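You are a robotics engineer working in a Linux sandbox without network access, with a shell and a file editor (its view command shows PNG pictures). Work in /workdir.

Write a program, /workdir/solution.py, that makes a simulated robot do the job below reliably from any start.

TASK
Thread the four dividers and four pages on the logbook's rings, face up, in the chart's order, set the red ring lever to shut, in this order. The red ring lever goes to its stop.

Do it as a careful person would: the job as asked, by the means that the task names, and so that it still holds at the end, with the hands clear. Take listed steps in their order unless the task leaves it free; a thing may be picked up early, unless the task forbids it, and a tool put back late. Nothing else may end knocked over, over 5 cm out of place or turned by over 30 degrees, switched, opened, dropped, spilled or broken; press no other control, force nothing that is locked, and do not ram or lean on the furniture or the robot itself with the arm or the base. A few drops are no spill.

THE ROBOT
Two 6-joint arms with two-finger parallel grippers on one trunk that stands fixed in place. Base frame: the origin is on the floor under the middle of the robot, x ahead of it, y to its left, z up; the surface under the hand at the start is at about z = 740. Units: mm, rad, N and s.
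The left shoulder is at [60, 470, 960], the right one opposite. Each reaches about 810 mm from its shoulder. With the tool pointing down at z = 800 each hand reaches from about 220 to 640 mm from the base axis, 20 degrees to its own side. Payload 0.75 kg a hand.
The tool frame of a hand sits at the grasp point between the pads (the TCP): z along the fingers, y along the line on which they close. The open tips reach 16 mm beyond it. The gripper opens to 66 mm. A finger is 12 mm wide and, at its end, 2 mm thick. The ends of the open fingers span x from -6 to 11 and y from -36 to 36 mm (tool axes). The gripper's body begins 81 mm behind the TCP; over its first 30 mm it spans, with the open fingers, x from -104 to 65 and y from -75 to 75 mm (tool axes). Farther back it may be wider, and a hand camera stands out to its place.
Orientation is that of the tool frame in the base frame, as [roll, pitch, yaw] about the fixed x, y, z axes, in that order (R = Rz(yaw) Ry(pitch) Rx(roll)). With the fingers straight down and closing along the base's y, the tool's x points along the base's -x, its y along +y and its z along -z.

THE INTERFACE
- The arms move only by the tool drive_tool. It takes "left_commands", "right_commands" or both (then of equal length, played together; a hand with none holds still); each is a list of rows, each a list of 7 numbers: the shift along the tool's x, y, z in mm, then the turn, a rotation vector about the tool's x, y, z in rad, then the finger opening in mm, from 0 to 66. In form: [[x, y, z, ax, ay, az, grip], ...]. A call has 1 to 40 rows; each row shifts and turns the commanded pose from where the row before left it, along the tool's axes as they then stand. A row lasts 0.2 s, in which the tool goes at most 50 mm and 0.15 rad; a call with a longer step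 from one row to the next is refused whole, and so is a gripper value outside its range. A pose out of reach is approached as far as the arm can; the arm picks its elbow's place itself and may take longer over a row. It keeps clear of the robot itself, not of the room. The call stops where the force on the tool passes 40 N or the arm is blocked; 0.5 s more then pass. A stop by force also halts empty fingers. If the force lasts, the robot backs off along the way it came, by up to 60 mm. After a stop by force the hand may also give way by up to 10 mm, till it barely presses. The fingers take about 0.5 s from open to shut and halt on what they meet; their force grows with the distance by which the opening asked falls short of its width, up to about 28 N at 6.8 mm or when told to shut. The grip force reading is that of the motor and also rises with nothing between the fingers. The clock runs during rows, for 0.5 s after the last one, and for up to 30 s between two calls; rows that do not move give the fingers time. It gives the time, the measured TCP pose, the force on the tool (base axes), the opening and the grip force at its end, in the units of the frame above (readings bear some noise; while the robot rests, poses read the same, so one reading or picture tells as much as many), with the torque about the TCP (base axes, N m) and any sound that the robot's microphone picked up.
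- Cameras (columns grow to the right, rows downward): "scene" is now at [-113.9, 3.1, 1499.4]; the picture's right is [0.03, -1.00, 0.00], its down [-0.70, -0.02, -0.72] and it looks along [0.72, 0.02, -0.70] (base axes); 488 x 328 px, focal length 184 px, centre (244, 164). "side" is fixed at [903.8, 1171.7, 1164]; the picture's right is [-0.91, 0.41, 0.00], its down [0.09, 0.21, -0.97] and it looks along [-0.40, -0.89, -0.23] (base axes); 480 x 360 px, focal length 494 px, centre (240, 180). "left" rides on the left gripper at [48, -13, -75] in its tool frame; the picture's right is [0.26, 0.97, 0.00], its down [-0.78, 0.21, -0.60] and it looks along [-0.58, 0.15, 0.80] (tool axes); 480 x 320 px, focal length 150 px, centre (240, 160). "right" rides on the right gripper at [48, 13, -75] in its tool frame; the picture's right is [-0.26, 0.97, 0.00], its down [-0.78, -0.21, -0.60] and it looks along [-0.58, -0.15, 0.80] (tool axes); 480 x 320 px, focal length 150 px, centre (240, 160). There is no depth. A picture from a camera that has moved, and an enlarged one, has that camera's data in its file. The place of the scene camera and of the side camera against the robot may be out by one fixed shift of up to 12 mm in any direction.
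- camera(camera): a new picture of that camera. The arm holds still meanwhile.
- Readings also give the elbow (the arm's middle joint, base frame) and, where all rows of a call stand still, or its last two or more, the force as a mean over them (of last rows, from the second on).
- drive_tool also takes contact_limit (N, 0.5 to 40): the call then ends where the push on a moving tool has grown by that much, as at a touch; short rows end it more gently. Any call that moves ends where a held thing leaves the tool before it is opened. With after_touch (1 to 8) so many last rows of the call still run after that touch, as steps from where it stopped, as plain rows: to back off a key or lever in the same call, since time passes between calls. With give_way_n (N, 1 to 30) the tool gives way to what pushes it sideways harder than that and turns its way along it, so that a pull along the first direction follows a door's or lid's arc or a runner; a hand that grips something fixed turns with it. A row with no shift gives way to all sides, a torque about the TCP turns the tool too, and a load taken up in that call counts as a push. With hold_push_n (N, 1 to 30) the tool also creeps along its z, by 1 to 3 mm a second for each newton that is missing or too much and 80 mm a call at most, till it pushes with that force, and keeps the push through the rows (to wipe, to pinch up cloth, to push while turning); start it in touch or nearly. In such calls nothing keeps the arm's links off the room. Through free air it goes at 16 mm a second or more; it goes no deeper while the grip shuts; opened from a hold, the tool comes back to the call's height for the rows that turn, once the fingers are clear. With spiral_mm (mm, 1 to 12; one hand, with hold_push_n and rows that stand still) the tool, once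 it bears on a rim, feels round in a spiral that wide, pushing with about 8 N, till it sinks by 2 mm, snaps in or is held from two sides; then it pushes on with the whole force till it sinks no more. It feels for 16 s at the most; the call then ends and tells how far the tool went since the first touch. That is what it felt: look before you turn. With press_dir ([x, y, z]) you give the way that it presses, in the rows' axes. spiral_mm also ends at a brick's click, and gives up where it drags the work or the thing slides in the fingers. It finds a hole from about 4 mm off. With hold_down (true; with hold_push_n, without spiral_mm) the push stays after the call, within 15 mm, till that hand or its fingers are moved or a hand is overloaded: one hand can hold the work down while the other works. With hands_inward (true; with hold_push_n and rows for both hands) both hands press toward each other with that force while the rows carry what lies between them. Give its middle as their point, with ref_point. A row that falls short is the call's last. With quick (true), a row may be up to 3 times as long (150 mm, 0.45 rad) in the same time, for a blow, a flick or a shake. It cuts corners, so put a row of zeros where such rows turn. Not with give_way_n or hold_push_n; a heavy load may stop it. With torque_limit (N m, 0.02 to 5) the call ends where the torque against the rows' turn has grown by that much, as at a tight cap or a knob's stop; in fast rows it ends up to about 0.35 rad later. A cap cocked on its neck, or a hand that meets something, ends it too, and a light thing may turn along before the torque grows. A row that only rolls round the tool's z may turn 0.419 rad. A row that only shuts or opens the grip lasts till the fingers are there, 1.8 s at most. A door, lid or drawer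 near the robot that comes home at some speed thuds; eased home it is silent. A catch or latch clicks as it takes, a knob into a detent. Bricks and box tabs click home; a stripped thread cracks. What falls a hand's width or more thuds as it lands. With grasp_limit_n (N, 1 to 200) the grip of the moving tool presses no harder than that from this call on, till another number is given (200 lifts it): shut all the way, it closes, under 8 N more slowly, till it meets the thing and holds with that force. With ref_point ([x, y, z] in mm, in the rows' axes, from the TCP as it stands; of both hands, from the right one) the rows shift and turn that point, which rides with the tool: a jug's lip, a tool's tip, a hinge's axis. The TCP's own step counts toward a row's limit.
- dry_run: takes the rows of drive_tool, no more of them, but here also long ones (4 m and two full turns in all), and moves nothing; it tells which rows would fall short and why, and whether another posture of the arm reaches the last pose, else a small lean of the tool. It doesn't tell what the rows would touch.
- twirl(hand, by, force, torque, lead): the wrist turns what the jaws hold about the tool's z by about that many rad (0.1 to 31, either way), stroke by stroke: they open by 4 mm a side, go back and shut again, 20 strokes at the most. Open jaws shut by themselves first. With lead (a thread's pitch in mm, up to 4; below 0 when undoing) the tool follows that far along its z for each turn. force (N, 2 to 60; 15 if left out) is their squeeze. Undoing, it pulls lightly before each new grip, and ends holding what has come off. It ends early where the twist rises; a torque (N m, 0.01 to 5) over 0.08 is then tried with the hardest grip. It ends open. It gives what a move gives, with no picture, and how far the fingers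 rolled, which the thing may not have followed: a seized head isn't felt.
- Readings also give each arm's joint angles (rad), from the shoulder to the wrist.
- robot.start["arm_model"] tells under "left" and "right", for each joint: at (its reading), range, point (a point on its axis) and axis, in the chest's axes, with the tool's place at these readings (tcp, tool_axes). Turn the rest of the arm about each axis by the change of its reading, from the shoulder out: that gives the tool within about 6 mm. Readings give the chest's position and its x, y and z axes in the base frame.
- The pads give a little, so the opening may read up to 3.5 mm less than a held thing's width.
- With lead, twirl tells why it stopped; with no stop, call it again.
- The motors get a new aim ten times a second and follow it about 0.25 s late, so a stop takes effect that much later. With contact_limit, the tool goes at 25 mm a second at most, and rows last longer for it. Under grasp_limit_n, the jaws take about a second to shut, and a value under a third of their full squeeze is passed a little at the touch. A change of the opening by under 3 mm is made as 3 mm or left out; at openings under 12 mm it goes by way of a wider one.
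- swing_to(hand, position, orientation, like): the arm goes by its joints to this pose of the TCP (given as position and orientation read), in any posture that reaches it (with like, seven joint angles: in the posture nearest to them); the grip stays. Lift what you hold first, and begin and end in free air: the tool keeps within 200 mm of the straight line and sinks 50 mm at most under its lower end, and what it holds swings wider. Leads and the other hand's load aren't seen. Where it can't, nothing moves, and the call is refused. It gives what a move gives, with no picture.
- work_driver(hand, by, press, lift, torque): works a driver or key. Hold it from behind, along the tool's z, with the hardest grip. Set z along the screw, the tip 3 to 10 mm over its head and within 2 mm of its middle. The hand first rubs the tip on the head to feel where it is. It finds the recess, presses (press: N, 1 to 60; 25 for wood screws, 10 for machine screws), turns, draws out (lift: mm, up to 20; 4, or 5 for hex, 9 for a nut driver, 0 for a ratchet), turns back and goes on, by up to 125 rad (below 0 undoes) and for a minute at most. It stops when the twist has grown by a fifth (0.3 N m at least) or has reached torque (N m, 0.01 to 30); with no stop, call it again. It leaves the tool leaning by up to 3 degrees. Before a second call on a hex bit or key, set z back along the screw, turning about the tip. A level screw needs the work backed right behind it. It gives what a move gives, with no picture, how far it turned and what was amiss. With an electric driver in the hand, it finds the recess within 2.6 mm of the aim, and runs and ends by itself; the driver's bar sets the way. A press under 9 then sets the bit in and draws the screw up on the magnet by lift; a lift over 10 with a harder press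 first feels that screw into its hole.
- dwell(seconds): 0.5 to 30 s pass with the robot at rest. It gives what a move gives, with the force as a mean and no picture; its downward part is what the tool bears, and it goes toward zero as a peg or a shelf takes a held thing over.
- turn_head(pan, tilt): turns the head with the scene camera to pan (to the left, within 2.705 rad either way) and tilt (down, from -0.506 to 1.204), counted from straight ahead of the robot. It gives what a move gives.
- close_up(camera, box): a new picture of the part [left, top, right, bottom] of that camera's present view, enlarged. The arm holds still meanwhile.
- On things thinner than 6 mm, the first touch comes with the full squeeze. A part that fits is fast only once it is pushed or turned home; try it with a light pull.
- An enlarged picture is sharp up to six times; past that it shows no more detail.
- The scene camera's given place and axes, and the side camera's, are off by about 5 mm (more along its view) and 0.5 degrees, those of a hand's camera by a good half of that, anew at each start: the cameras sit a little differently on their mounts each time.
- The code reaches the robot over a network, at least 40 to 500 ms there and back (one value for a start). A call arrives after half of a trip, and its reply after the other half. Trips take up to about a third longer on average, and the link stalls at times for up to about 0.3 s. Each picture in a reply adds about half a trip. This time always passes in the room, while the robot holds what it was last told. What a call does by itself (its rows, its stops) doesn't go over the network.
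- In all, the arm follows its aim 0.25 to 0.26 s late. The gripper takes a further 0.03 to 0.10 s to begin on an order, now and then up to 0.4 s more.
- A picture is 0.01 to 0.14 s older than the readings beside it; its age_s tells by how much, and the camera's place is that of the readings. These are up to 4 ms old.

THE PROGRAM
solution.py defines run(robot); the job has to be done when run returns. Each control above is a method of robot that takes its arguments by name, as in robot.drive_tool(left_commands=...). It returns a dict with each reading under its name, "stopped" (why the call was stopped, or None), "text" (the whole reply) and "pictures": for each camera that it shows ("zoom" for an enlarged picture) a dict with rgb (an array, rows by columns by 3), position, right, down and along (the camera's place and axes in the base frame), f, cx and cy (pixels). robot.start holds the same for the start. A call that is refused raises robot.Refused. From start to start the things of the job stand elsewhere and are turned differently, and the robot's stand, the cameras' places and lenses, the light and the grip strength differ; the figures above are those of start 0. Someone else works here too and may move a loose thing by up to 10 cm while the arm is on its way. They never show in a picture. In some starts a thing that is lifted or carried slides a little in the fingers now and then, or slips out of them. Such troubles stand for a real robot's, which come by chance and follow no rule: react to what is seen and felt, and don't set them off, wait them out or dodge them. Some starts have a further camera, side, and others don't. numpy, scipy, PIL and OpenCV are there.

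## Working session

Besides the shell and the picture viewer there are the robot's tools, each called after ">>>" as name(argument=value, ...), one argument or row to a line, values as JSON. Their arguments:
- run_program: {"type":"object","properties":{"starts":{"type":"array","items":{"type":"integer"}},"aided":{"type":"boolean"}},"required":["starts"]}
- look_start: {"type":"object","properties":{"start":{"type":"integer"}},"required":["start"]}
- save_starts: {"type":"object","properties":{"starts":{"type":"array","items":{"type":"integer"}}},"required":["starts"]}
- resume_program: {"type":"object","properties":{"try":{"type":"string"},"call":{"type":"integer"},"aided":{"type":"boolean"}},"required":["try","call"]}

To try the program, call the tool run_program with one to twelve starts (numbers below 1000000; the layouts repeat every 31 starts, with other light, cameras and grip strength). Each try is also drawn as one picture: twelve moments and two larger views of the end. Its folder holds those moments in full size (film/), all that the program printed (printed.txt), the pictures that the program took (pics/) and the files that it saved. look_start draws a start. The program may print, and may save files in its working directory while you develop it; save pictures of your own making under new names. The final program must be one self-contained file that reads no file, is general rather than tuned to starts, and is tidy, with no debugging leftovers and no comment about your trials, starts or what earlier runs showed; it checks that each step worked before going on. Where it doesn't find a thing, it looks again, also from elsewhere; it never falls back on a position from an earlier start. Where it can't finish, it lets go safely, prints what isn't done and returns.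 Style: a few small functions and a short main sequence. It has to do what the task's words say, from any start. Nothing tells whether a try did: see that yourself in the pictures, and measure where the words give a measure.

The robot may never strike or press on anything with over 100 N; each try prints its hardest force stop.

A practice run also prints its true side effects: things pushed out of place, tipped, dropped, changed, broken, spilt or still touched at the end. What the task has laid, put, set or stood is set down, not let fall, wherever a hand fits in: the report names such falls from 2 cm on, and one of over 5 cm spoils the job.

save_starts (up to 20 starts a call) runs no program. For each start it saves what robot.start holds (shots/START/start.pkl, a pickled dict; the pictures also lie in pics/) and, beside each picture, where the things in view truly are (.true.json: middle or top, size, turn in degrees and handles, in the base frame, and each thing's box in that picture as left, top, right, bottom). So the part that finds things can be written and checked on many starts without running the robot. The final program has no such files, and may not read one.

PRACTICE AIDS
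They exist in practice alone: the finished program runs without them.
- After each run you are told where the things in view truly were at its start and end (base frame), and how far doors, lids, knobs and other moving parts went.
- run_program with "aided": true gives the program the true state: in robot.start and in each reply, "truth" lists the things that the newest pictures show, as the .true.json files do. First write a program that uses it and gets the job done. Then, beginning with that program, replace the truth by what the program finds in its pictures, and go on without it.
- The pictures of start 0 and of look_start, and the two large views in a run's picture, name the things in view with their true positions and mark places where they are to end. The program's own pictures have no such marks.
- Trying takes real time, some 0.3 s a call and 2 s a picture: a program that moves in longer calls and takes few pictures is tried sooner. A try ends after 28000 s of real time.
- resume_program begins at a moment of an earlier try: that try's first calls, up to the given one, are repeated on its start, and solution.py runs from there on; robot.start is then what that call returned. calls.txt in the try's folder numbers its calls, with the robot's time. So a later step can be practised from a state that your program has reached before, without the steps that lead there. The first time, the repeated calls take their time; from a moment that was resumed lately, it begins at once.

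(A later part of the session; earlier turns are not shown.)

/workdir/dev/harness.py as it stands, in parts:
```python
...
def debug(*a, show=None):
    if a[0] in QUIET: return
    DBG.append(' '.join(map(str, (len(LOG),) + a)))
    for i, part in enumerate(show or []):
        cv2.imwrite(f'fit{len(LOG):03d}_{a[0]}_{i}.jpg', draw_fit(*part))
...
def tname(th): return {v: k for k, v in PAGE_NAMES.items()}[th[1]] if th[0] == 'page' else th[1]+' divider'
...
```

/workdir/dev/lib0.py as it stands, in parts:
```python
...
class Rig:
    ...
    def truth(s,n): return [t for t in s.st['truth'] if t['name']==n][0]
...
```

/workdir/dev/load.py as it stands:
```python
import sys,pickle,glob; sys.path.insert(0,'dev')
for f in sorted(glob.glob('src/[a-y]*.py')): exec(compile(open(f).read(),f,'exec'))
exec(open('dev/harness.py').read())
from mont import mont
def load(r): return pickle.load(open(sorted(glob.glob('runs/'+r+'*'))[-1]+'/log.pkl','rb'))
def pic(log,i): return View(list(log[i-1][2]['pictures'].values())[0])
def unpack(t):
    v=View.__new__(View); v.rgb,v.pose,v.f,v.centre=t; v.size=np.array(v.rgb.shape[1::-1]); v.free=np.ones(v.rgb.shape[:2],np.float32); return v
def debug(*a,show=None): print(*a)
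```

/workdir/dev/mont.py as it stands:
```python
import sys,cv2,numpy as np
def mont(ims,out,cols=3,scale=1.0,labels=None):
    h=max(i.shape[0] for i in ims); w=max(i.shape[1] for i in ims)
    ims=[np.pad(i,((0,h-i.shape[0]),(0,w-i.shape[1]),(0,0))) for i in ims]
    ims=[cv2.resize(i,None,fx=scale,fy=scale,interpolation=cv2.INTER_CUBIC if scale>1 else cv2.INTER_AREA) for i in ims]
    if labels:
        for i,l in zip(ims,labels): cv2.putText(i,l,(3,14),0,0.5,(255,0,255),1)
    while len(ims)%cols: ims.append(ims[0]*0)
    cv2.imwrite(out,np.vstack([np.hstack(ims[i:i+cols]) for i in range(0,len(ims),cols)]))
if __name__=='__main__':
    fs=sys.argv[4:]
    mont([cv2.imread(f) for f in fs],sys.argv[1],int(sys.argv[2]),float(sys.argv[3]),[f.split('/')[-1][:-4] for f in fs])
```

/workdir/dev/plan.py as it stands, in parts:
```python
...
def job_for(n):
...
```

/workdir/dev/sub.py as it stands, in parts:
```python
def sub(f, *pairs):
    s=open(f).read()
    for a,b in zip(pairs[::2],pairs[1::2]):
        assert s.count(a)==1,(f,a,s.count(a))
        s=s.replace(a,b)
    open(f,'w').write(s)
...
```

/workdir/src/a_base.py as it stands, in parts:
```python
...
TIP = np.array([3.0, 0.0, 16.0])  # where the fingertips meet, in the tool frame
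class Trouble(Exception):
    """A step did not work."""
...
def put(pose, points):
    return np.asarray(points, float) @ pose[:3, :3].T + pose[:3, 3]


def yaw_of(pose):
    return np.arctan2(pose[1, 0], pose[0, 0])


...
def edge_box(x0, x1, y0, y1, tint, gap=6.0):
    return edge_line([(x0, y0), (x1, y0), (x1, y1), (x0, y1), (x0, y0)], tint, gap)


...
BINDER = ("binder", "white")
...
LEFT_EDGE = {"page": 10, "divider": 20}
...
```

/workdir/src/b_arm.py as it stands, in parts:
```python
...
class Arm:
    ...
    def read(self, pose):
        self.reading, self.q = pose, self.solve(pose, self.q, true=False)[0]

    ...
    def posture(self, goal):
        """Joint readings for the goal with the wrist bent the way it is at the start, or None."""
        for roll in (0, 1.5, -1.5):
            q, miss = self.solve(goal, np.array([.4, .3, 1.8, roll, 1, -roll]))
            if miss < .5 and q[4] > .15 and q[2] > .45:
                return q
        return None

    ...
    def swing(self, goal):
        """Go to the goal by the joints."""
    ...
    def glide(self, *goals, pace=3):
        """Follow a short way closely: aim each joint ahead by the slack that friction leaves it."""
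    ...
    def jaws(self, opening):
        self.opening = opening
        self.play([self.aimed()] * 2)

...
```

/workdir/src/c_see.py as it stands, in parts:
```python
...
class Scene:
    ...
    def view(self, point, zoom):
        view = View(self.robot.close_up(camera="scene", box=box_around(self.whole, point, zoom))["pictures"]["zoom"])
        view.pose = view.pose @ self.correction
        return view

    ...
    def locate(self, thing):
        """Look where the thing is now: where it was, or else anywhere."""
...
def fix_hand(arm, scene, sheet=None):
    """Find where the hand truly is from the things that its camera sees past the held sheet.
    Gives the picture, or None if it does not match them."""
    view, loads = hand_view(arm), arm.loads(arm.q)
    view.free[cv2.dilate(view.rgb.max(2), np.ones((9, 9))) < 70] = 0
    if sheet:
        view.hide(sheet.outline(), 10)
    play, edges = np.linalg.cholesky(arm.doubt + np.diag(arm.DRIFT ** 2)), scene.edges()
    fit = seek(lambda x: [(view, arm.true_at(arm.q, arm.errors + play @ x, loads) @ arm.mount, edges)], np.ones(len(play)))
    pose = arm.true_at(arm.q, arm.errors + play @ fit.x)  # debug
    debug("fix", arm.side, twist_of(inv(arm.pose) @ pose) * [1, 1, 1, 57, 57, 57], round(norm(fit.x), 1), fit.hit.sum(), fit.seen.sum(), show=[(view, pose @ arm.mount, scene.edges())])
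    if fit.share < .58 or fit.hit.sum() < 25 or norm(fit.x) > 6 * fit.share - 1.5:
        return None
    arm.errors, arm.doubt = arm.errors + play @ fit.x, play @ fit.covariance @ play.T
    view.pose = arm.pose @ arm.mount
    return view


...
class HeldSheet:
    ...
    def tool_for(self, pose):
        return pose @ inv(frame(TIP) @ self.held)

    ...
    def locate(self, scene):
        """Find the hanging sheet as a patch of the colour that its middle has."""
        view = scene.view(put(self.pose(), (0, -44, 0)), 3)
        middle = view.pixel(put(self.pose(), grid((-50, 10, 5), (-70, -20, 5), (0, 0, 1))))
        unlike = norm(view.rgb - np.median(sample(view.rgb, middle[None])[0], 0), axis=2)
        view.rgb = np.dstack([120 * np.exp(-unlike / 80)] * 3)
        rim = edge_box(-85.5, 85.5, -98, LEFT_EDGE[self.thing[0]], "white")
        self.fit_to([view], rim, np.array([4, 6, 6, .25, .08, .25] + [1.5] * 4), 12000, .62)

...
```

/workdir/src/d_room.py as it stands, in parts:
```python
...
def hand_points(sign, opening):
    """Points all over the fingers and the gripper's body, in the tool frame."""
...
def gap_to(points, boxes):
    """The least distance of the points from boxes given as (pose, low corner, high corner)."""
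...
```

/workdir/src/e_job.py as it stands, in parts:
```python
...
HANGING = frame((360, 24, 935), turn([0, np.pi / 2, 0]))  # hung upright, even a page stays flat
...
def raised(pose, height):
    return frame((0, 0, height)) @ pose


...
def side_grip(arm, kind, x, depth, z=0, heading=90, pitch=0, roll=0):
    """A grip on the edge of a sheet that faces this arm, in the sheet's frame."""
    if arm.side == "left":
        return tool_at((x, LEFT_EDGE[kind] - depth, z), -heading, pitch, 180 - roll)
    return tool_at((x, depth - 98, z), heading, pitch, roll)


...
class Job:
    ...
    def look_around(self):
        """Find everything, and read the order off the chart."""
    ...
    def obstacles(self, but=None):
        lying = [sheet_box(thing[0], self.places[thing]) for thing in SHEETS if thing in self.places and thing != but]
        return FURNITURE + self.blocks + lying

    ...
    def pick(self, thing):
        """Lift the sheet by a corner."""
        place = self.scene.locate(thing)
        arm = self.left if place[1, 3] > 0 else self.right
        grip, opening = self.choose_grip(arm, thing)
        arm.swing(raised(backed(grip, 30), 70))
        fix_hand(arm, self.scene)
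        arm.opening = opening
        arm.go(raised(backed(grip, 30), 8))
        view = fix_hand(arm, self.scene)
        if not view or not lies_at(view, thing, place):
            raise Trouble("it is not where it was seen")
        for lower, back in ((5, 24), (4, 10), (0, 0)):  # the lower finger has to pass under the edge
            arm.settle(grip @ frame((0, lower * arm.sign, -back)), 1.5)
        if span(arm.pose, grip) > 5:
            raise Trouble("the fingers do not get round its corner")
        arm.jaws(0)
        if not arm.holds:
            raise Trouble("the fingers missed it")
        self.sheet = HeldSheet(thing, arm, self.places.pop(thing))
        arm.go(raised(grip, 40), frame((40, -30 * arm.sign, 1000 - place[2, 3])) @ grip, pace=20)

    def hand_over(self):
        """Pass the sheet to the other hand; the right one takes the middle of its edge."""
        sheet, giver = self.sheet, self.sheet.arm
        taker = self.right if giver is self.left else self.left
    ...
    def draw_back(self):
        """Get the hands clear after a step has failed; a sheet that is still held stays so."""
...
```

```bash
cd /workdir && cat dev/mk.sh dev/e12.py dev/t_cases.py dev/replay.py dev/sub.py; ls dev cases; ls -d runs/* tries/* 2>/dev/null | tail -20; ls
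```

```text
#!/bin/sh
# mk.sh experiment.py [extra line]
cd /workdir; cat src/[a-y]*.py dev/harness.py $1 > solution.py; echo "$2" >> solution.py; python3 -m py_compile solution.py
SNAP = False
def lever_snap(job, goal):
    r = job.left.robot; B = job.places[BINDER]
    r.camera(camera='right')
    if r.truth: debug('lever', put(inv(B) @ job.right.pose, TIP), job.right.force, r.truth['red ring lever'].get('now'), r.truth['logbook binder']['centre'], r.truth['logbook binder']['yaw'])
exp = main_run
exec(open('/workdir/dev/replay.py').read())
C=[(-85.5,10,0),(-85.5,-98,0),(85.5,-98,0),(85.5,10,0)]
run=sys.argv[1]; out=[]
def debug(*a,show=None):
    D[a[0]]=a[1:]
    for k,p in enumerate(show or []): cv2.imwrite(f'/tmp/c_{run}_{i}_{k}.jpg',draw_fit(*p))
for name,i,c,log in pickle.load(open(f'cases/{run}.pkl','rb')):
    if len(sys.argv)>2 and name!=sys.argv[2]: continue
    R=Fake(None,log); D={}
    for o in (c[0].arm,)+c[1:]: o.robot=R
    T=[t for t in log[0][2]['truth'] if t['name']==tname(c[0].thing)]
    t=time.time()
    try: h=getattr(c[0],name)(*c[1:])
    except Trouble as e: print(run[9:],i,name,c[0].thing,'TROUBLE',e,D.get('sheet')); continue
    e=None
    if T and 'own_corners' in T[0]: e=put(c[0].pose(),c[0].bent(np.array(C)))-T[0]['own_corners']
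    out.append((name,i,c[0].thing,D,e,h))
off=np.median([o[4].mean(0) for o in out if o[4] is not None],0)
for name,i,th,D,e,h in out:
    err=-1 if e is None else norm(e-off,axis=1)[[0,3]].max()
    if name=='locate': print(run[9:],i,'L',th[0][:3],'share',D['sheet'][1],'err',round(err,1))
    else: print(run[9:],i,'H',th[0][:3],'share',D['sheet'][1],'err',round(err,1),'rimoff',round(abs(D['rims'][0]).max(),1),'hits',np.min(D['rims'][1]),'d',round(norm(h[0]-h[1]),1))
# replay.py RUN : rerun the current src on a logged run, and save the state before each find_holes / locate
exec(open('/workdir/dev/load.py').read())
import copy
class Fake:
    Refused=KeyError
    def __init__(s,start,log): s.start,s.log,s.i,s.truth=start,log,0,{}
    def __getattr__(s,name):
        if name.startswith('__'): raise AttributeError
        def f(**k):
            if s.i>=len(s.log): raise EOFError
            n,kk,r=s.log[s.i]; s.i+=1
            if n!=name: print('diverged',s.i,n,name); raise EOFError
            return r
        return f
    def __deepcopy__(s,memo): return None
if __name__=='__main__' and sys.argv[0].endswith('replay.py'):
    def debug(*a,**k): pass
    def lever_snap(job,g): job.left.robot.camera(camera='right')
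    S=[]
    def wrap(name):
        old=getattr(HeldSheet,name)
        def f(self,*a):
            c=copy.deepcopy((self,)+a)
            for o in (c[0].arm,)+c[1:]: o.whole.rgb=o.whole.free=None
            S.append((name,R.i,c)); return old(self,*a)
        setattr(HeldSheet,name,f)
    wrap('find_holes'); wrap('locate')
    R=Fake(*load(sys.argv[1]))
    try: main_run(R)
    except EOFError: pass
    os.makedirs('cases',exist_ok=True)
    pickle.dump([(n,i,c,R.log[i:i+2]) for n,i,c in S],open(f'cases/{sys.argv[1]}.pkl','wb')); print(sys.argv[1],len(S),R.i,len(R.log))
def sub(f, *pairs):
    s=open(f).read()
    for a,b in zip(pairs[::2],pairs[1::2]):
        assert s.count(a)==1,(f,a,s.count(a))
        s=s.replace(a,b)
    open(f,'w').write(s)
def between(f, a, b, new):
    s=open(f).read(); i=s.index(a); j=s.index(b,i) if b else len(s)
    open(f,'w').write(s[:i]+new+s[j:])
cases:
028_start13.pkl
028_start15.pkl
028_start22.pkl
028_start27.pkl
028_start29.pkl
028_start8.pkl

dev:
dims.py
e1.py
e10.py
e11.py
e12.py
e2.py
e3.py
e4.py
e5.py
e6.py
e7.py
e8.py
e9.py
fing.py
gaps.py
geo.py
grasp.py
handfit.py
harness.py
layp.py
lib0.py
lib1.py
load.py
mk.sh
mont.py
moved.py
ov.py
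p_grip.py
p_grip2.py
p_lay.py
p_lever.py
plan.py
plot.py
replay.py
sub.py
t_cases.py
t_loc.py
top.py
tr.py
v.py
vis0.py
widths.py
runs/022_start0
runs/023_start0
runs/023_start10
runs/023_start2
runs/023_start5
runs/024_start0
runs/024_start5
runs/025_start0
runs/026_start0
runs/026_start3
runs/027_start0
runs/027_start10
runs/027_start5
runs/027_start7
runs/028_start13
runs/028_start15
runs/028_start22
runs/028_start27
runs/028_start29
runs/028_start8
__pycache__
cases
dev
old
pics
runs
shots
solution.py
src
start0
```

```bash
cd /workdir && cp -r src old/src_ctx4 && python3 - <<'E'
exec(open('dev/sub.py').read())
sub('src/c_see.py','''rim = edge_box(-85.5, 85.5, -98, LEFT_EDGE[self.thing[0]], "white")''','''rim = edge_box(85.5, -85.5, -98, LEFT_EDGE[self.thing[0]], "white")  # seen from behind''')
E
cat dev/harness.py dev/load.py; time (for s in 22 13 15 29 8 27; do echo 028_start$s locate; done | xargs -P2 -n2 python3 dev/t_cases.py > /tmp/cases.txt 2>/tmp/cases.err); wc -l /tmp/cases.txt; grep -c TROUBLE /tmp/cases.txt; head -c 600 /tmp/cases.err
```

```text
# ---- dev harness
import pickle, time, os, traceback
np.set_printoptions(precision=1, suppress=True, linewidth=200)
LOG = []
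PAGE_NAMES = {'shut down page': 'blue', 'cameras page': 'green', 'batteries page': 'yellow', 'start up page': 'red'}
def draw_fit(v, T, E, k=2, gam=.7):
    im = cv2.resize((255*(v.rgb[..., ::-1]/255.)**gam).astype(np.uint8), None, fx=k, fy=k, interpolation=cv2.INTER_CUBIC)
    im[cv2.resize(v.free, im.shape[1::-1]) < .5, 0] = 120
    g, U, n, seen = match_edges(v, T, E, 2)
    for u, a, w in zip(v.pixel(E[:, :3], T), g, U):
        if abs(u).max() < 2000: cv2.circle(im, tuple(int(t) for t in np.round(u*k*16-8)), 18, (0, 255, 0) if a and np.linalg.norm(u-w) < 1.2 else (255, 0, 255), -1, cv2.LINE_AA, 4)
    return im
QUIET = set()
DBG = []
def debug(*a, show=None):
    if a[0] in QUIET: return
    DBG.append(' '.join(map(str, (len(LOG),) + a)))
    for i, part in enumerate(show or []):
        cv2.imwrite(f'fit{len(LOG):03d}_{a[0]}_{i}.jpg', draw_fit(*part))
class Spy:
    def __init__(s, robot):
        s._r = robot; s.start = robot.start; s.Refused = robot.Refused; s.truth = {t['name']: t for t in robot.start.get('truth', [])}
    def __getattr__(s, name):
        def f(**k):
            r = getattr(s._r, name)(**k); LOG.append((name, k, r))
            s.truth.update({t['name']: t for t in r.get('truth', [])})
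            if r['stopped']: print(len(LOG), 'STOPPED', r['stopped'])
            for line in r['text'].split('\n'):
                if 'sound' in line or 'heard' in line: print(len(LOG), line)
            return r
        return f
def true_places(truth):
    P = {}
    for n, t in truth.items():
        if n in PAGE_NAMES:
            c = np.array(t['own_corners']); d = c[3]+c[2]-c[0]-c[1]; a = np.arctan2(d[1], d[0])
            P['page', PAGE_NAMES[n]] = flat(*c.mean(0)[:2], a, LEVEL['page']) @ frame((0, 44, 0))
        elif 'divider' in n:
            P['divider', n.split()[0]] = flat(*t['centre'][:2], np.radians(t['yaw']+90), LEVEL['divider']) @ frame((0, 44, 0))
        elif 'binder' in n:
            P[BINDER] = flat(*t['centre'][:2], np.radians(t['yaw']+90), LEVEL['binder']) @ frame((0, 32, 0))
    return P
def dzoom(robot, cam, p, k):
    v = View(robot.camera(camera=cam)['pictures'][cam]) if cam != 'side' or 'side' not in robot.start['pictures'] else View(robot.start['pictures']['side'])
    h = v.size/k/2; u = np.clip(v.pixel(p), h, v.size-h)
    return View(robot.close_up(camera=cam, box=[*map(float, u-h), *map(float, u+h)])['pictures']['zoom'])
main_run = run
def run(robot):
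    robot = Spy(robot)
    try: exp(robot)
    except Trouble as t: print(len(LOG), 'TROUBLE', t, traceback.extract_tb(t.__traceback__)[2].name)
    except Exception: traceback.print_exc(-2, file=__import__('sys').stdout)
    finally: open('dbg.txt', 'w').write('\n'.join(DBG)+'\n'); pickle.dump(TRACK, open('track.pkl', 'wb')); pickle.dump((robot.start, LOG), open('log.pkl', 'wb'))
def tname(th): return {v: k for k, v in PAGE_NAMES.items()}[th[1]] if th[0] == 'page' else th[1]+' divider'
SNAP = True
def snap(job, th, S=None):
    if not SNAP: return
    r = job.robot; t = r.truth[tname(th)]; p = np.array(t['centre'])
    v = job.scene.view(p, 4.5)
    if 'side' in r.start['pictures']: dzoom(r, 'side', p, 3.5)
    t = r.truth[tname(th)]
    debug('snap', th, np.array(t.get('own_corners', t['centre'])).astype(int).tolist(), t.get('yaw'), t.get('tilt'), 'w', job.left.width, job.right.width, show=None if S is None else [(v, v.pose, placed(S, OUTLINE[th]))])

def lever_snap(job, goal):
    r = job.robot; B = job.places[BINDER]; p = put(B, (-80, 32, 20))
    job.scene.view(p, 6)
    if 'side' in r.start['pictures']: dzoom(r, 'side', p, 6)
    r.camera(camera='right')
    debug('lever', put(inv(B) @ job.right.pose, TIP - (0, 33, 0)), job.right.force, r.truth['red ring lever'].get('now'), r.truth['logbook binder']['centre'], r.truth['logbook binder']['yaw'])
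TRACK = []; JOB = []
_play = Arm.play
def play(self, postures, **k):
    try: _play(self, postures, **k)
    finally: TRACK.append((len(LOG), self.side, self.pose, self.opening, self.errors.copy(), dict(JOB[0].places) if JOB and hasattr(JOB[0], 'places') else {}))
Arm.play = play
_init = Job.__init__
def init(self, robot): _init(self, robot); JOB.append(self)
Job.__init__ = init
import sys,pickle,glob; sys.path.insert(0,'dev')
for f in sorted(glob.glob('src/[a-y]*.py')): exec(compile(open(f).read(),f,'exec'))
exec(open('dev/harness.py').read())
from mont import mont
def load(r): return pickle.load(open(sorted(glob.glob('runs/'+r+'*'))[-1]+'/log.pkl','rb'))
def pic(log,i): return View(list(log[i-1][2]['pictures'].values())[0])
def unpack(t):
    v=View.__new__(View); v.rgb,v.pose,v.f,v.centre=t; v.size=np.array(v.rgb.shape[1::-1]); v.free=np.ones(v.rgb.shape[:2],np.float32); return v
def debug(*a,show=None): print(*a)
67 /tmp/cases.txt
5
numpy/_core/fromnumeric.py:3860: RuntimeWarning: Mean of empty slice.
  return _methods._mean(a, axis=axis, dtype=dtype,
numpy/_core/_methods.py:144: RuntimeWarning: invalid value encountered in scalar divide
  ret = ret.dtype.type(ret / rcount)
real	0m43.801s
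user	1m18.476s
sys	0m3.236s
```

```bash
cd /workdir && cut -c1-150 /tmp/cases.txt | awk '{printf "%s | ", $0} NR%3==0{print ""}' | head -40; tail -n 5 /tmp/cases.err | cut -c1-200
```

```text
22 35 L div share 0.9 err -1 | 22 88 L pag share 0.96 err 2.2 | 22 99 L pag share 0.91 err 2.0 | 
22 153 L div share 0.93 err -1 | 22 163 L div share 0.89 err -1 | 22 223 L pag share 0.96 err 4.9 | 
22 273 L div share 0.91 err -1 | 22 341 L pag share 0.93 err 5.5 | 22 344 L pag share 0.88 err 2.1 | 
22 355 L pag share 0.86 err 2.5 | 22 429 L div share 0.93 err -1 | 22 440 L div share 0.88 err -1 | 
22 503 L pag share 0.96 err 4.9 | 13 36 L div share 0.9 err -1 | 13 88 L pag share 0.95 err 7.3 | 
13 98 L pag share 0.85 err 2.0 | 13 162 L div share 0.93 err -1 | 13 172 L div share 0.88 err -1 | 
13 226 L pag share 0.93 err 1.0 | 13 284 L div share 0.91 err -1 | 13 339 L pag share 0.96 err 3.7 | 
13 342 L pag share 0.98 err 5.2 | 13 353 L pag share 0.88 err 3.1 | 13 411 L div share 0.91 err -1 | 
13 422 L div share 0.88 err -1 | 13 480 L pag share 0.96 err 3.3 | 15 90 locate ('page', 'blue') TROUBLE it is not to be seen in the fingers (array([ 7.5, -0.8, 16.6, 42.8, -4. , -2.2, -0.2, -0.1,  0.3,  0.2]), np.flo | 
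15 103 locate ('page', 'blue') TROUBLE it is not to be seen in the fingers (array([ 3.2,  7.9,  7.7,  5. , 13. ,  1.8, -0.1,  1. , -1.3,  0.2]), np.fl | 15 116 locate ('page', 'blue') TROUBLE it is not to be seen in the fingers (array([ 4.3,  7.2,  8. ,  4.6,  3.7,  0.7,  0.4,  0.3, -1.2, -0.3]), np.fl | 15 129 locate ('page', 'blue') TROUBLE it is not to be seen in the fingers (array([ 7.3,  2.7, 10.6,  6.1, -1.1,  7.3,  0.8,  0.6, -1. , -0.3]), np.fl | 
15 142 locate ('page', 'blue') TROUBLE it is not to be seen in the fingers (array([ 3.2,  9.9, 10.3,  7.7, 17.4, 22.3,  0.1,  1.1,  0.3, -0.1]), np.fl | 15 37 L div share 0.9 err -1 | 29 35 L div share 0.9 err -1 | 
29 87 L pag share 0.93 err 5.6 | 29 98 L pag share 0.88 err 1.2 | 29 155 L div share 0.9 err -1 | 
29 165 L div share 0.88 err -1 | 29 218 L pag share 0.93 err 7.0 | 29 281 L div share 0.9 err -1 | 
29 336 L pag share 0.89 err 6.2 | 29 339 L pag share 0.91 err 5.7 | 29 350 L pag share 0.83 err 3.6 | 
29 448 L div share 0.91 err -1 | 29 459 L div share 0.89 err -1 | 29 515 L pag share 0.93 err 1.7 | 
8 35 L div share 0.89 err -1 | 8 85 L pag share 0.97 err 4.5 | 8 95 L pag share 0.95 err 1.5 | 
8 148 L div share 0.93 err -1 | 8 158 L div share 0.89 err -1 | 8 211 L pag share 0.97 err 3.8 | 
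8 262 L div share 0.94 err -1 | 8 315 L pag share 0.9 err 4.6 | 8 318 L pag share 0.92 err 3.9 | 
8 329 L pag share 0.89 err 1.6 | 8 414 L div share 0.93 err -1 | 8 424 L div share 0.89 err -1 | 
8 478 L pag share 0.96 err 0.6 | 27 36 L div share 0.9 err -1 | 27 89 L pag share 0.83 err 2.7 | 
27 92 L pag share 0.91 err 10.0 | 27 103 L pag share 0.8 err 3.4 | 27 157 L div share 0.91 err -1 | 
27 168 L div share 0.89 err -1 | 27 219 L div share 0.9 err -1 | 27 230 L div share 0.89 err -1 | 
27 303 L pag share 0.93 err 2.9 | 
numpy/_core/fromnumeric.py:3860: RuntimeWarning: Mean of empty slice.
  return _methods._mean(a, axis=axis, dtype=dtype,
numpy/_core/_methods.py:144: RuntimeWarning: invalid value encountered in scalar divide
  ret = ret.dtype.type(ret / rcount)
```

```bash
cd /workdir && python3 dev/mont.py /tmp/m.jpg 3 0.5 /tmp/c_028_start15_90_0.jpg /tmp/c_028_start15_103_0.jpg /tmp/c_028_start15_142_0.jpg /tmp/c_028_start27_89_0.jpg /tmp/c_028_start27_92_0.jpg /tmp/c_028_start27_103_0.jpg; for s in 13 15 22 27; do echo == $s; cut -c1-160 runs/028_start$s/printed.txt | head -14; done; (for s in 22 13 29 8 27; do echo 028_start$s find_holes; done | xargs -P2 -n2 python3 dev/t_cases.py > /tmp/cases2.txt 2>/tmp/cases.err); wc -l /tmp/cases2.txt; grep TROUBLE /tmp/cases2.txt | cut -c1-90 | head -40
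```

```text
== 13
trying again, because the red page is not to be seen 563
trying again, because the red page is not to be seen 574
trying again, because the red page is not to be seen 585
trying again, because the red page is not to be seen 596
Stopped, because no try worked. Not done: the red page, the ring lever.
== 15
trying again, because it is not to be seen in the fingers 91
trying again, because it is not to be seen in the fingers 104
trying again, because it is not to be seen in the fingers 117
trying again, because it is not to be seen in the fingers 130
trying again, because it is not to be seen in the fingers 143
Stopped, because no try worked. Not done: the blue page, the green divider, the green page, the yellow divider, the yellow page, the red divider, the red page, 
== 22
trying again, because the red page is not to be seen 558
trying again, because the red page is not to be seen 569
trying again, because the red page is not to be seen 580
trying again, because the red page is not to be seen 591
Stopped, because no try worked. Not done: the red page, the ring lever.
== 27
trying again, because the binder is not where it was seen 207
trying again, because it is not where it was seen 341
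trying again, because it is not where it was seen 355
trying again, because it is not where it was seen 369
trying again, because it is not where it was seen 383
trying again, because it is not where it was seen 397
Stopped, because no try worked. Not done: the yellow divider, the yellow page, the red divider, the red page, the ring lever.
219 /tmp/cases2.txt
22 516 find_holes ('page', 'red') TROUBLE its holes are not to be seen (array([-0.8, -1.4,
22 520 find_holes ('page', 'red') TROUBLE its holes are not to be seen (array([ 4.4,  0.3,
22 525 find_holes ('page', 'red') TROUBLE its holes are not to be seen (array([-4.4, -0.2,
22 528 find_holes ('page', 'red') TROUBLE its holes are not to be seen (array([-0.8,  0.3,
22 533 find_holes ('page', 'red') TROUBLE its holes are not to be seen (array([ 0.1,  0. ,
22 538 find_holes ('page', 'red') TROUBLE its holes are not to be seen (array([-0.3,  0.1,
22 543 find_holes ('page', 'red') TROUBLE its holes are not to be seen (array([ 0.4,  0.6,
22 546 find_holes ('page', 'red') TROUBLE its holes are not to be seen (array([-0.3, -0.7,
13 493 find_holes ('page', 'red') TROUBLE its holes are not to be seen (array([-0.6, -1.4,
13 497 find_holes ('page', 'red') TROUBLE its holes are not to be seen (array([ 0.1, -0.7,
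13 501 find_holes ('page', 'red') TROUBLE its holes are not to be seen (array([-0.9, -0.9,
13 504 find_holes ('page', 'red') TROUBLE its holes are not to be seen (array([-0.3,  0.1,
13 507 find_holes ('page', 'red') TROUBLE its holes are not to be seen (array([-0.7,  0.1,
13 512 find_holes ('page', 'red') TROUBLE its holes are not to be seen (array([ 2.3, -0.7,
13 516 find_holes ('page', 'red') TROUBLE its holes are not to be seen (array([-2.1,  0.6,
13 519 find_holes ('page', 'red') TROUBLE its holes are not to be seen (array([ 7. , -4.6,
13 522 find_holes ('page', 'red') TROUBLE its holes are not to be seen (array([ 0.4, -0.6,
13 527 find_holes ('page', 'red') TROUBLE its holes are not to be seen (array([-1. , -1.2,
13 532 find_holes ('page', 'red') TROUBLE its holes are not to be seen (array([ 0.8, -0.5,
13 537 find_holes ('page', 'red') TROUBLE its holes are not to be seen (array([-0.1,  0.3,
13 542 find_holes ('page', 'red') TROUBLE its holes are not to be seen (array([ 0.3,  0.1,
13 545 find_holes ('page', 'red') TROUBLE its holes are not to be seen (array([ 0.2,  0.1,
13 548 find_holes ('page', 'red') TROUBLE its holes are not to be seen (array([ -0.4,  -2.
13 551 find_holes ('page', 'red') TROUBLE its holes are not to be seen (array([-1.1,  0.2,
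27 244 find_holes ('divider', 'green') TROUBLE it is not to be seen in the fingers (array(
27 316 find_holes ('page', 'green') TROUBLE its holes are not to be seen (array([-1.5,  2.
```

View /tmp/m.jpg

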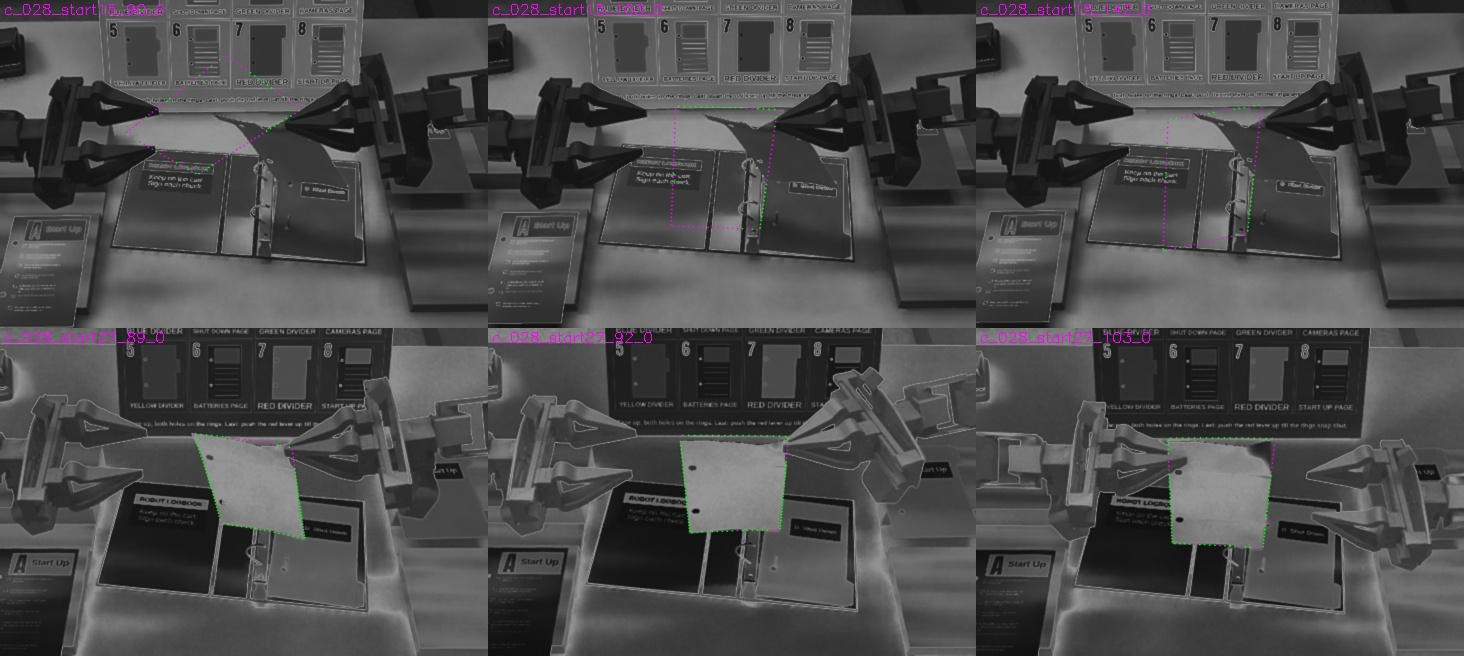

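```bash
cd /workdir && cat dev/p_grip2.py dev/plan.py | head -60; grep -h " grip " runs/028_start{15,27}/dbg.txt runs/027_start0/dbg.txt runs/028_start8/dbg.txt runs/028_start29/dbg.txt| cut -c1-120; ls shots/15 shots/15/pics
```

```text
exec(open('dev/plan.py').read())
Arm.reaches=lambda s,*g: all(s.posture(p) is not None for p in g)
for n in (0,5):
    j,T=job_for(n)
    for th in ORDER:
        t=time.time(); j.choose_grip(j.left if j.places[th][1,3]>0 else j.right, th); j.places.pop(th)
    print(time.time()-t)
exec(open('dev/load.py').read())
import json
def job_for(n):
    class R: start=pickle.load(open(f'shots/{n}/start.pkl','rb'))
    T={}
    for f in glob.glob(f'shots/{n}/pics/*.true.json'):
        d=json.load(open(f)); d=d if isinstance(d,list) else d.get('things',d)
        T.update({t['name']:t for t in d})
    j=Job.__new__(Job); j.left,j.right=Arm(R,'left'),Arm(R,'right'); j.places=true_places(T); j.pile=0
    j.blocks=[b for c in COLOURS for b in rack_boxes(j.places['page',c])]
    return j,T
ORDER=[(k,c) for c in ('blue','green','yellow','red') for k in ('divider','page')]
19 grip ('divider', 'blue') [12.   1.  42.  36.   0.  34.   9.  14.3]
73 grip ('page', 'blue') [12.   4.  78.  60.   0.  26.   4.5 10.6]
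19 grip ('divider', 'blue') [12.   4.  30.  36.   0.  26.   9.  15.6]
72 grip ('page', 'blue') [12.   1.  78.  60.   0.  26.   5.3  8. ]
140 grip ('divider', 'green') [12.   1.  30.  36.   0.  34.   9.  13.8]
287 grip ('page', 'green') [12.   1.  78.  52.  15.  34.   8.5  9.6]
337 grip ('divider', 'yellow') [12.   1.  30.  36.   0.  34.   9.  13.8]
351 grip ('divider', 'yellow') [12.   1.  30.  36.   0.  34.   9.  13.8]
365 grip ('divider', 'yellow') [12.   1.  30.  36.   0.  34.   9.  13.8]
379 grip ('divider', 'yellow') [12.   1.  30.  36.   0.  34.   9.  13.8]
393 grip ('divider', 'yellow') [12.   1.  30.  36.   0.  34.   9.  13.8]
17 grip ('divider', 'blue') [12.   4.  42.  36.   0.  26.   9.  16.1]
69 grip ('page', 'blue') [12.   4.  78.  60.   0.  26.   4.5 10.6]
152 grip ('divider', 'green') [12.   1.  30.  36.   0.  34.   9.  13.8]
219 grip ('page', 'green') [12.   1.  78.  52.  15.  34.   8.5  9.6]
239 grip ('page', 'green') [ 9.   1.  90.  52.  15.  34.   8.2  8.2]
314 grip ('divider', 'yellow') [12.   1.  30.  36.   0.  34.   9.  13.8]
375 grip ('page', 'yellow') [12.   1.  78.  52.  15.  34.   8.5  9.6]
458 grip ('page', 'yellow') [12.   1.  66.  52.   0.  34.   9.  10.5]
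470 grip ('page', 'yellow') [12.   1.  66.  52.   0.  34.   9.  10.5]
482 grip ('page', 'yellow') [12.   1.  66.  52.   0.  34.   9.  10.5]
494 grip ('page', 'yellow') [12.   1.  66.  52.   0.  34.   9.  10.5]
19 grip ('divider', 'blue') [12.   4.  30.  36.   0.  26.   9.  15.6]
70 grip ('page', 'blue') [12.   1.  54.  60.  15.  42.   7.3  9.2]
130 grip ('divider', 'green') [12.   1.  30.  36.   0.  34.   9.  13.8]
194 grip ('page', 'green') [12.   1.  66.  36.   0.  26.   8.5 13.4]
248 grip ('divider', 'yellow') [12.   1.  30.  36.   0.  34.   9.  13.8]
298 grip ('page', 'yellow') [12.   1.  66.  36.   0.  26.   8.5 13.4]
400 grip ('divider', 'red') [12.   1.  30.  36.   0.  34.   9.  13.8]
461 grip ('page', 'red') [12.   1.  66.  36.   0.  26.   8.5 13.4]
19 grip ('divider', 'blue') [12.   4.  42.  36.   0.  26.   9.  16.1]
70 grip ('page', 'blue') [12.   1.  54.  44.  30.  34.   7.1 12.8]
138 grip ('divider', 'green') [12.   1.  30.  36.   0.  34.   9.  13.8]
200 grip ('page', 'green') [12.   1.  66.  36.   0.  26.   8.5 13.4]
262 grip ('divider', 'yellow') [12.   1.  30.  36.   0.  34.   9.  13.8]
318 grip ('page', 'yellow') [12.   1.  66.  36.   0.  26.   8.5 13.4]
431 grip ('divider', 'red') [12.   1.  30.  36.   0.  34.   9.  13.8]
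496 grip ('page', 'red') [12.   1.  66.  36.   0.  26.   8.6 13.4]
shots/15:
pics
start.pkl

shots/15/pics:
000_left.json
000_left.png
000_left.true.json
000_right.json
000_right.png
000_right.true.json
000_scene.json
000_scene.png
000_scene.true.json
000_side.json
000_side.png
000_side.true.json
```

```bash
cd /workdir && python3 - <<'E'
import cv2,numpy as np,glob
fs=sorted(glob.glob('runs/028_start15/pics/*'))
print(fs[:6], len(fs))
a=cv2.imread(fs[5]); print(a.shape)
E
sed -n 70,92p runs/028_start15/calls.txt | cut -c1-140; cat dev/v.py
```

```text
['runs/028_start15/pics/000_left.json', 'runs/028_start15/pics/000_left.png', 'runs/028_start15/pics/000_right.json', 'runs/028_start15/pics/000_right.png', 'runs/028_start15/pics/000_scene.json', 'runs/028_start15/pics/000_scene.png'] 126
(328, 488, 3)
70 109.6 s close_up
71 110.0 s close_up
72 110.4 s close_up
73 112.7 s dry_run
74 114.7 s drive_tool
75 114.9 s camera
76 116.7 s drive_tool
77 116.8 s camera
78 119.8 s drive_tool
79 121.2 s drive_tool
80 122.7 s drive_tool
81 124.8 s drive_tool
82 126.3 s drive_tool
83 127.8 s drive_tool
84 129.8 s drive_tool
85 131.1 s drive_tool
86 134.6 s drive_tool
87 138.1 s drive_tool
88 142.5 s drive_tool
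89 142.7 s camera
90 143.5 s camera
91 144.5 s close_up
92 149.5 s drive_tool
# v.py RUN cols scale call numbers...  (log numbering)
import sys,pickle,glob; sys.path.insert(0,'dev')
from mont import mont
import numpy as np
run=sorted(glob.glob('runs/'+sys.argv[1]+'*'))[-1]
start,log=pickle.load(open(run+'/log.pkl','rb'))
ims=[];lab=[]
for a in sys.argv[4:]:
    r=[int(x) for x in a.split('-')]
    for i in range(r[0],r[-1]+1):
        for c in log[i-1][2]['pictures'].values():
            ims.append((255*(c['rgb'][...,::-1]/255.)**.7).astype(np.uint8)); lab.append(f"{i} {log[i-1][1].get('camera')}")
mont(ims,'/tmp/a.png',int(sys.argv[2]),float(sys.argv[3]),lab)
```

```bash
cd /workdir && python3 dev/v.py 028_start15 3 1.1 7 72 75 77 89 91; python3 dev/mont.py /tmp/m.jpg 2 1.6 shots/15/pics/000_scene.png shots/15/pics/000_side.png
```

```text
(no output)
```

View /tmp/a.png

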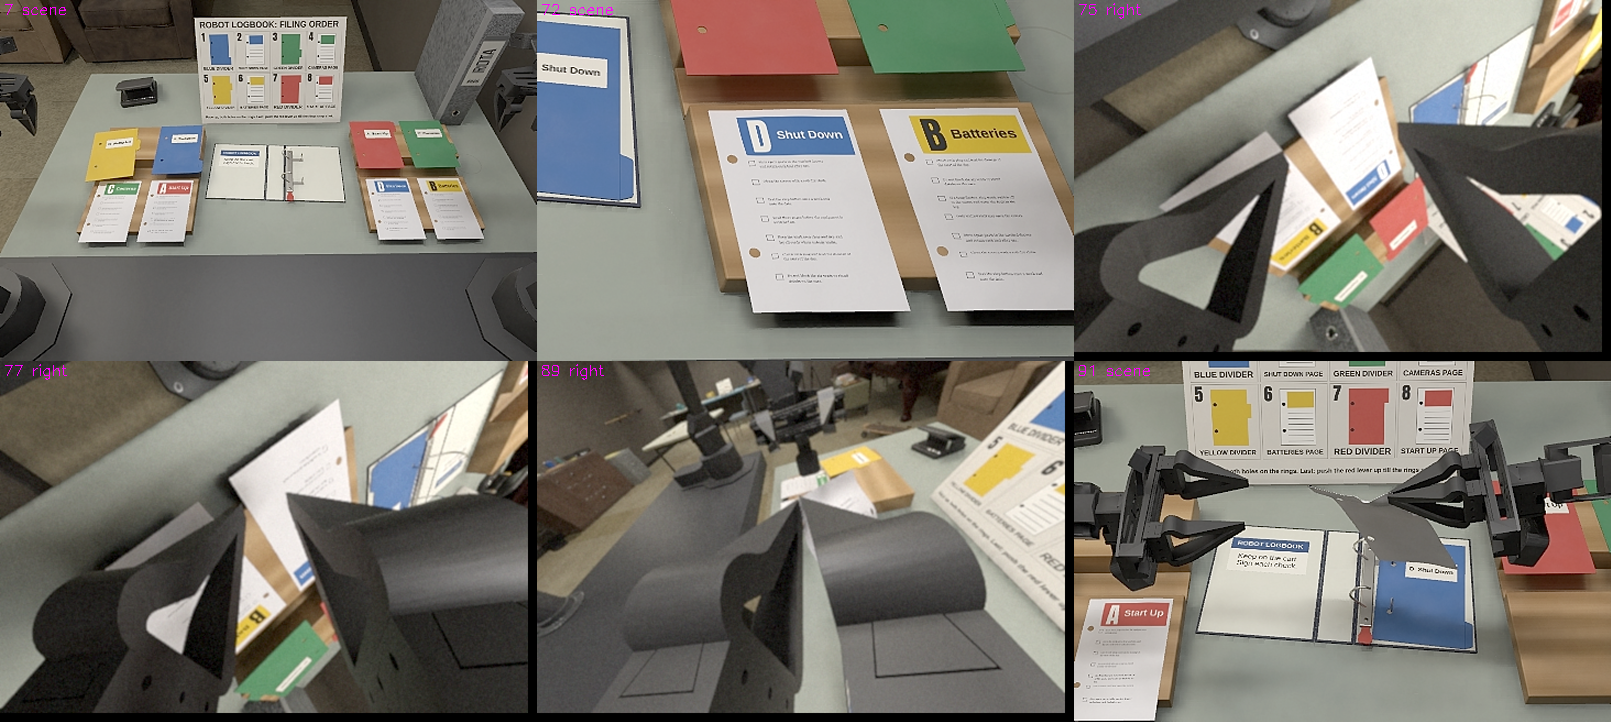

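View /tmp/m.jpg

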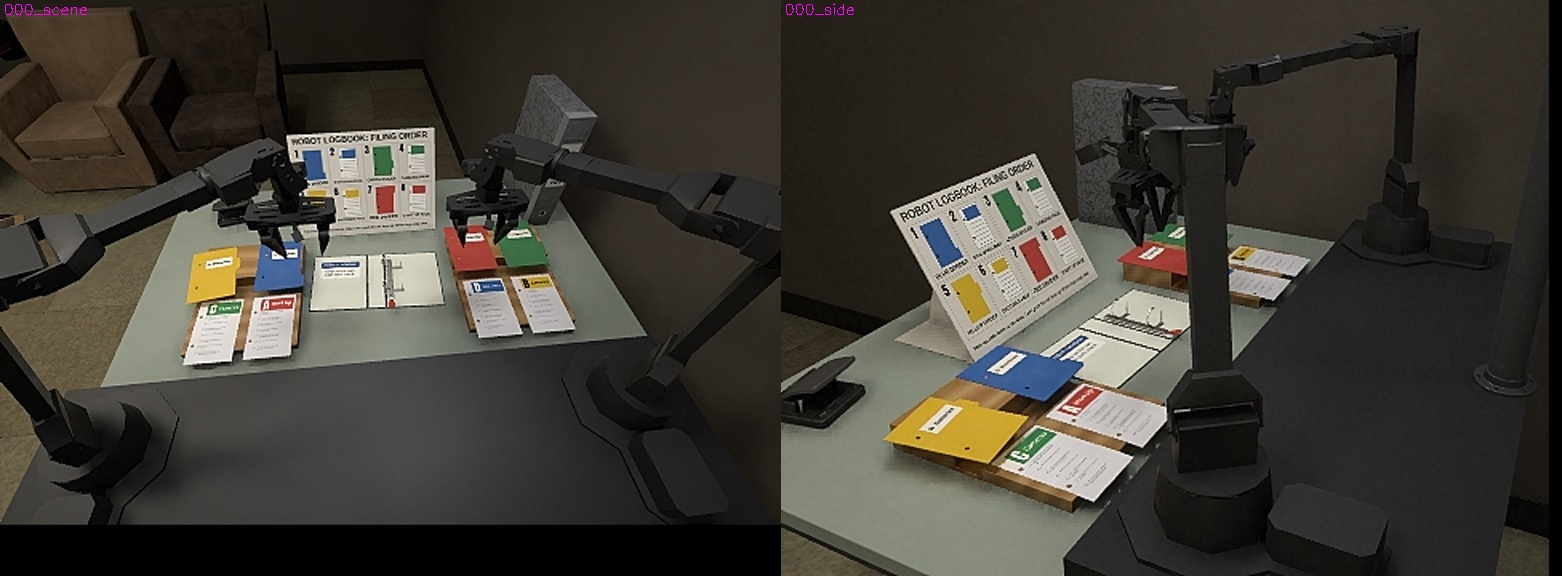

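```bash
cd /workdir && cat > dev/p_grip3.py <<'E'
exec(open('dev/plan.py').read())
for n in range(31):
    j,T=job_for(n)
    th=('page','blue'); S=j.places[th]; arm=j.left; j.places.pop(('divider','blue'))
    out=[]
    for h,p in ((66,36),(78,36),(90,36),(78,28),(90,28),(78,44),(90,44)):
        g=S@side_grip(arm,'page',12-85.5,12,-1,h,p,0)
        q=arm.posture(g)
        f,b=(put(g,x) for x in hand_points(1,26))
        out.append('--' if q is None else f'{q[2]:.2f}/{gap_to(f,j.obstacles(th)):.0f}/{gap_to(b,j.obstacles(th)):.0f}')
    print(n,put(S,(-85.5,10,0))[:2].round(),round(np.degrees(yaw_of(S))),put(j.places[BINDER],(0,0,0))[:2].round(),*out)
E
python3 dev/p_grip3.py
```

```text
0 [ 244. -254.] 0 [457. -76.] -- -- -- -- -- -- --
1 [ 294. -204.] 0 [462. -41.] -- 0.96/4/16 0.85/0/16 1.06/4/-0 0.95/0/-0 0.80/4/33 --
2 [ 294. -204.] 0 [461. -36.] -- 0.96/4/16 0.85/0/16 1.06/4/-0 0.95/0/-0 0.80/4/33 --
3 [ 294. -204.] 0 [509. -32.] -- 0.97/4/16 0.85/0/16 1.06/4/-0 0.95/0/-0 0.80/4/33 --
4 [ 294. -204.] 0 [445. -40.] -- 0.96/4/16 0.85/0/16 1.06/4/-0 0.95/0/-0 0.80/4/33 --
5 [ 294. -204.] 0 [454. -31.] -- 0.97/4/16 0.85/0/16 1.06/4/-0 0.95/0/-0 0.81/4/33 --
6 [ 294. -204.] 0 [443. -34.] -- 0.97/4/16 0.85/0/16 1.06/4/-0 0.95/0/-0 0.80/4/33 --
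7 [ 294. -204.] 0 [476. -51.] -- 0.97/4/16 0.85/0/16 1.06/4/-0 0.95/0/-0 0.80/4/33 --
8 [ 294. -204.] 0 [477. -43.] -- 0.96/4/16 0.85/0/16 1.06/4/-0 0.95/0/-0 0.80/4/33 --
9 [ 294. -204.] 0 [448. -55.] -- 0.97/4/16 0.85/0/16 1.06/4/-0 0.95/0/-0 0.80/4/33 --
10 [ 294. -304.] 0 [ 419. -150.] -- -- -- -- -- -- --
11 [ 294. -204.] 0 [460. -31.] -- 0.96/4/16 0.85/0/16 1.06/4/-0 0.95/0/-0 0.80/4/33 --
12 [ 294. -204.] 0 [517. -43.] -- 0.97/4/16 0.85/0/16 1.06/4/-0 0.95/0/-0 0.81/4/33 --
13 [ 294. -254.] 0 [ 484. -103.] -- -- -- -- -- -- --
14 [ 294. -204.] 0 [464. -39.] -- 0.97/4/16 0.85/0/16 1.06/4/-0 0.95/0/-0 0.80/4/33 --
15 [ 244. -254.] 0 [457. -92.] -- -- -- -- -- -- --
16 [ 294. -204.] 0 [515. -31.] -- 0.97/4/16 0.85/0/16 1.06/4/-0 0.95/0/-0 0.81/4/33 --
17 [ 244. -254.] 0 [439. -79.] -- -- -- -- -- -- --
18 [ 294. -204.] 0 [497. -39.] -- 0.96/4/16 0.85/0/16 1.06/4/-0 0.95/0/-0 0.80/4/33 --
19 [ 294. -204.] 0 [497. -35.] -- 0.96/4/16 0.85/0/16 1.06/4/-0 0.95/0/-0 0.80/4/33 --
20 [ 294. -304.] 0 [ 441. -152.] -- -- -- -- -- -- --
21 [ 294. -254.] 0 [421. -86.] -- -- -- -- -- -- --
22 [ 294. -204.] 0 [506. -31.] -- 0.97/4/16 0.85/0/16 1.06/4/-0 0.95/0/-0 0.81/4/33 --
23 [ 294. -204.] 0 [490. -56.] -- 0.97/4/16 0.85/0/16 1.06/4/-0 0.95/0/-0 0.80/4/33 --
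24 [ 294. -204.] 0 [442. -37.] -- 0.97/4/16 0.85/0/16 1.06/4/-0 0.95/0/-0 0.81/4/33 --
25 [ 294. -204.] 0 [448. -40.] -- 0.97/4/16 0.85/0/16 1.06/4/-0 0.95/0/-0 0.80/4/33 --
26 [ 294. -204.] 0 [519. -38.] -- 0.97/4/16 0.85/0/16 1.06/4/-0 0.95/0/-0 0.81/4/33 --
27 [ 244. -254.] 0 [439. -95.] -- -- -- -- -- -- --
28 [ 294. -204.] 0 [449. -29.] -- 0.97/4/16 0.85/0/16 1.06/4/-0 0.95/0/-0 0.81/4/33 --
29 [ 294. -304.] 0 [ 428. -148.] -- -- -- -- -- -- --
30 [ 294. -204.] 0 [443. -43.] -- 0.97/4/16 0.85/0/16 1.06/4/-0 0.95/0/-0 0.80/4/33 --
```

```bash
cd /workdir && python3 - <<'E'
exec(open('dev/sub.py').read())
sub('src/e_job.py','''            raise Trouble("the fingers do not get round its corner")
        arm.jaws(0)
''','''            raise Trouble("the fingers do not get round its corner")
        pick_snap(self, arm, thing)  # debug
        if thing[0] == "page":  # lift the corner first, so that the slanting pinch does not crease it
            arm.jaws(8)
            pick_snap(self, arm, thing)  # debug
            arm.glide(raised(grip, 18), pace=6)
            pick_snap(self, arm, thing)  # debug
        arm.jaws(0)
        pick_snap(self, arm, thing)  # debug
''')
sub('src/c_see.py','''if fit.share < .58 or fit.hit.sum() < 25 or norm(fit.x) > 6 * fit.share - 1.5:
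        return None''','''if fit.hit.sum() < 25 or norm(fit.x) > 10 * fit.share - 3:
        return None''')
E
cat >> dev/harness.py <<'E'
def pick_snap(job, arm, th): pass
E
cat > dev/e13.py <<'E'
def pick_snap(job, arm, th):
    job.scene.view(put(arm.pose, TIP) + (20, -20*arm.sign, 0), 6)
    t = job.left.robot.truth[tname(th)]
    debug('snap', th, np.array(t['own_corners']).round().astype(int).tolist(), arm.width)
def exp(robot):
    job = Job(robot); job.look_around()
    for c in ('blue', 'green', 'yellow', 'red'):
        th = ('page', c)
        try:
            job.pick(th); sheet = job.sheet; arm = sheet.arm
            arm.swing(sheet.tool_for(HANGING)); fix_hand(arm, job.scene, sheet)
            sheet.locate(job.scene)
            debug('bite', put(inv(sheet.held), (0, 0, 0)))
        except Trouble as t: print(c, t)
        if job.sheet: job.sheet.arm.jaws(50)
        job.sheet = None; job.draw_back()
E
sh dev/mk.sh dev/e13.py
```

```text
(no output)
```

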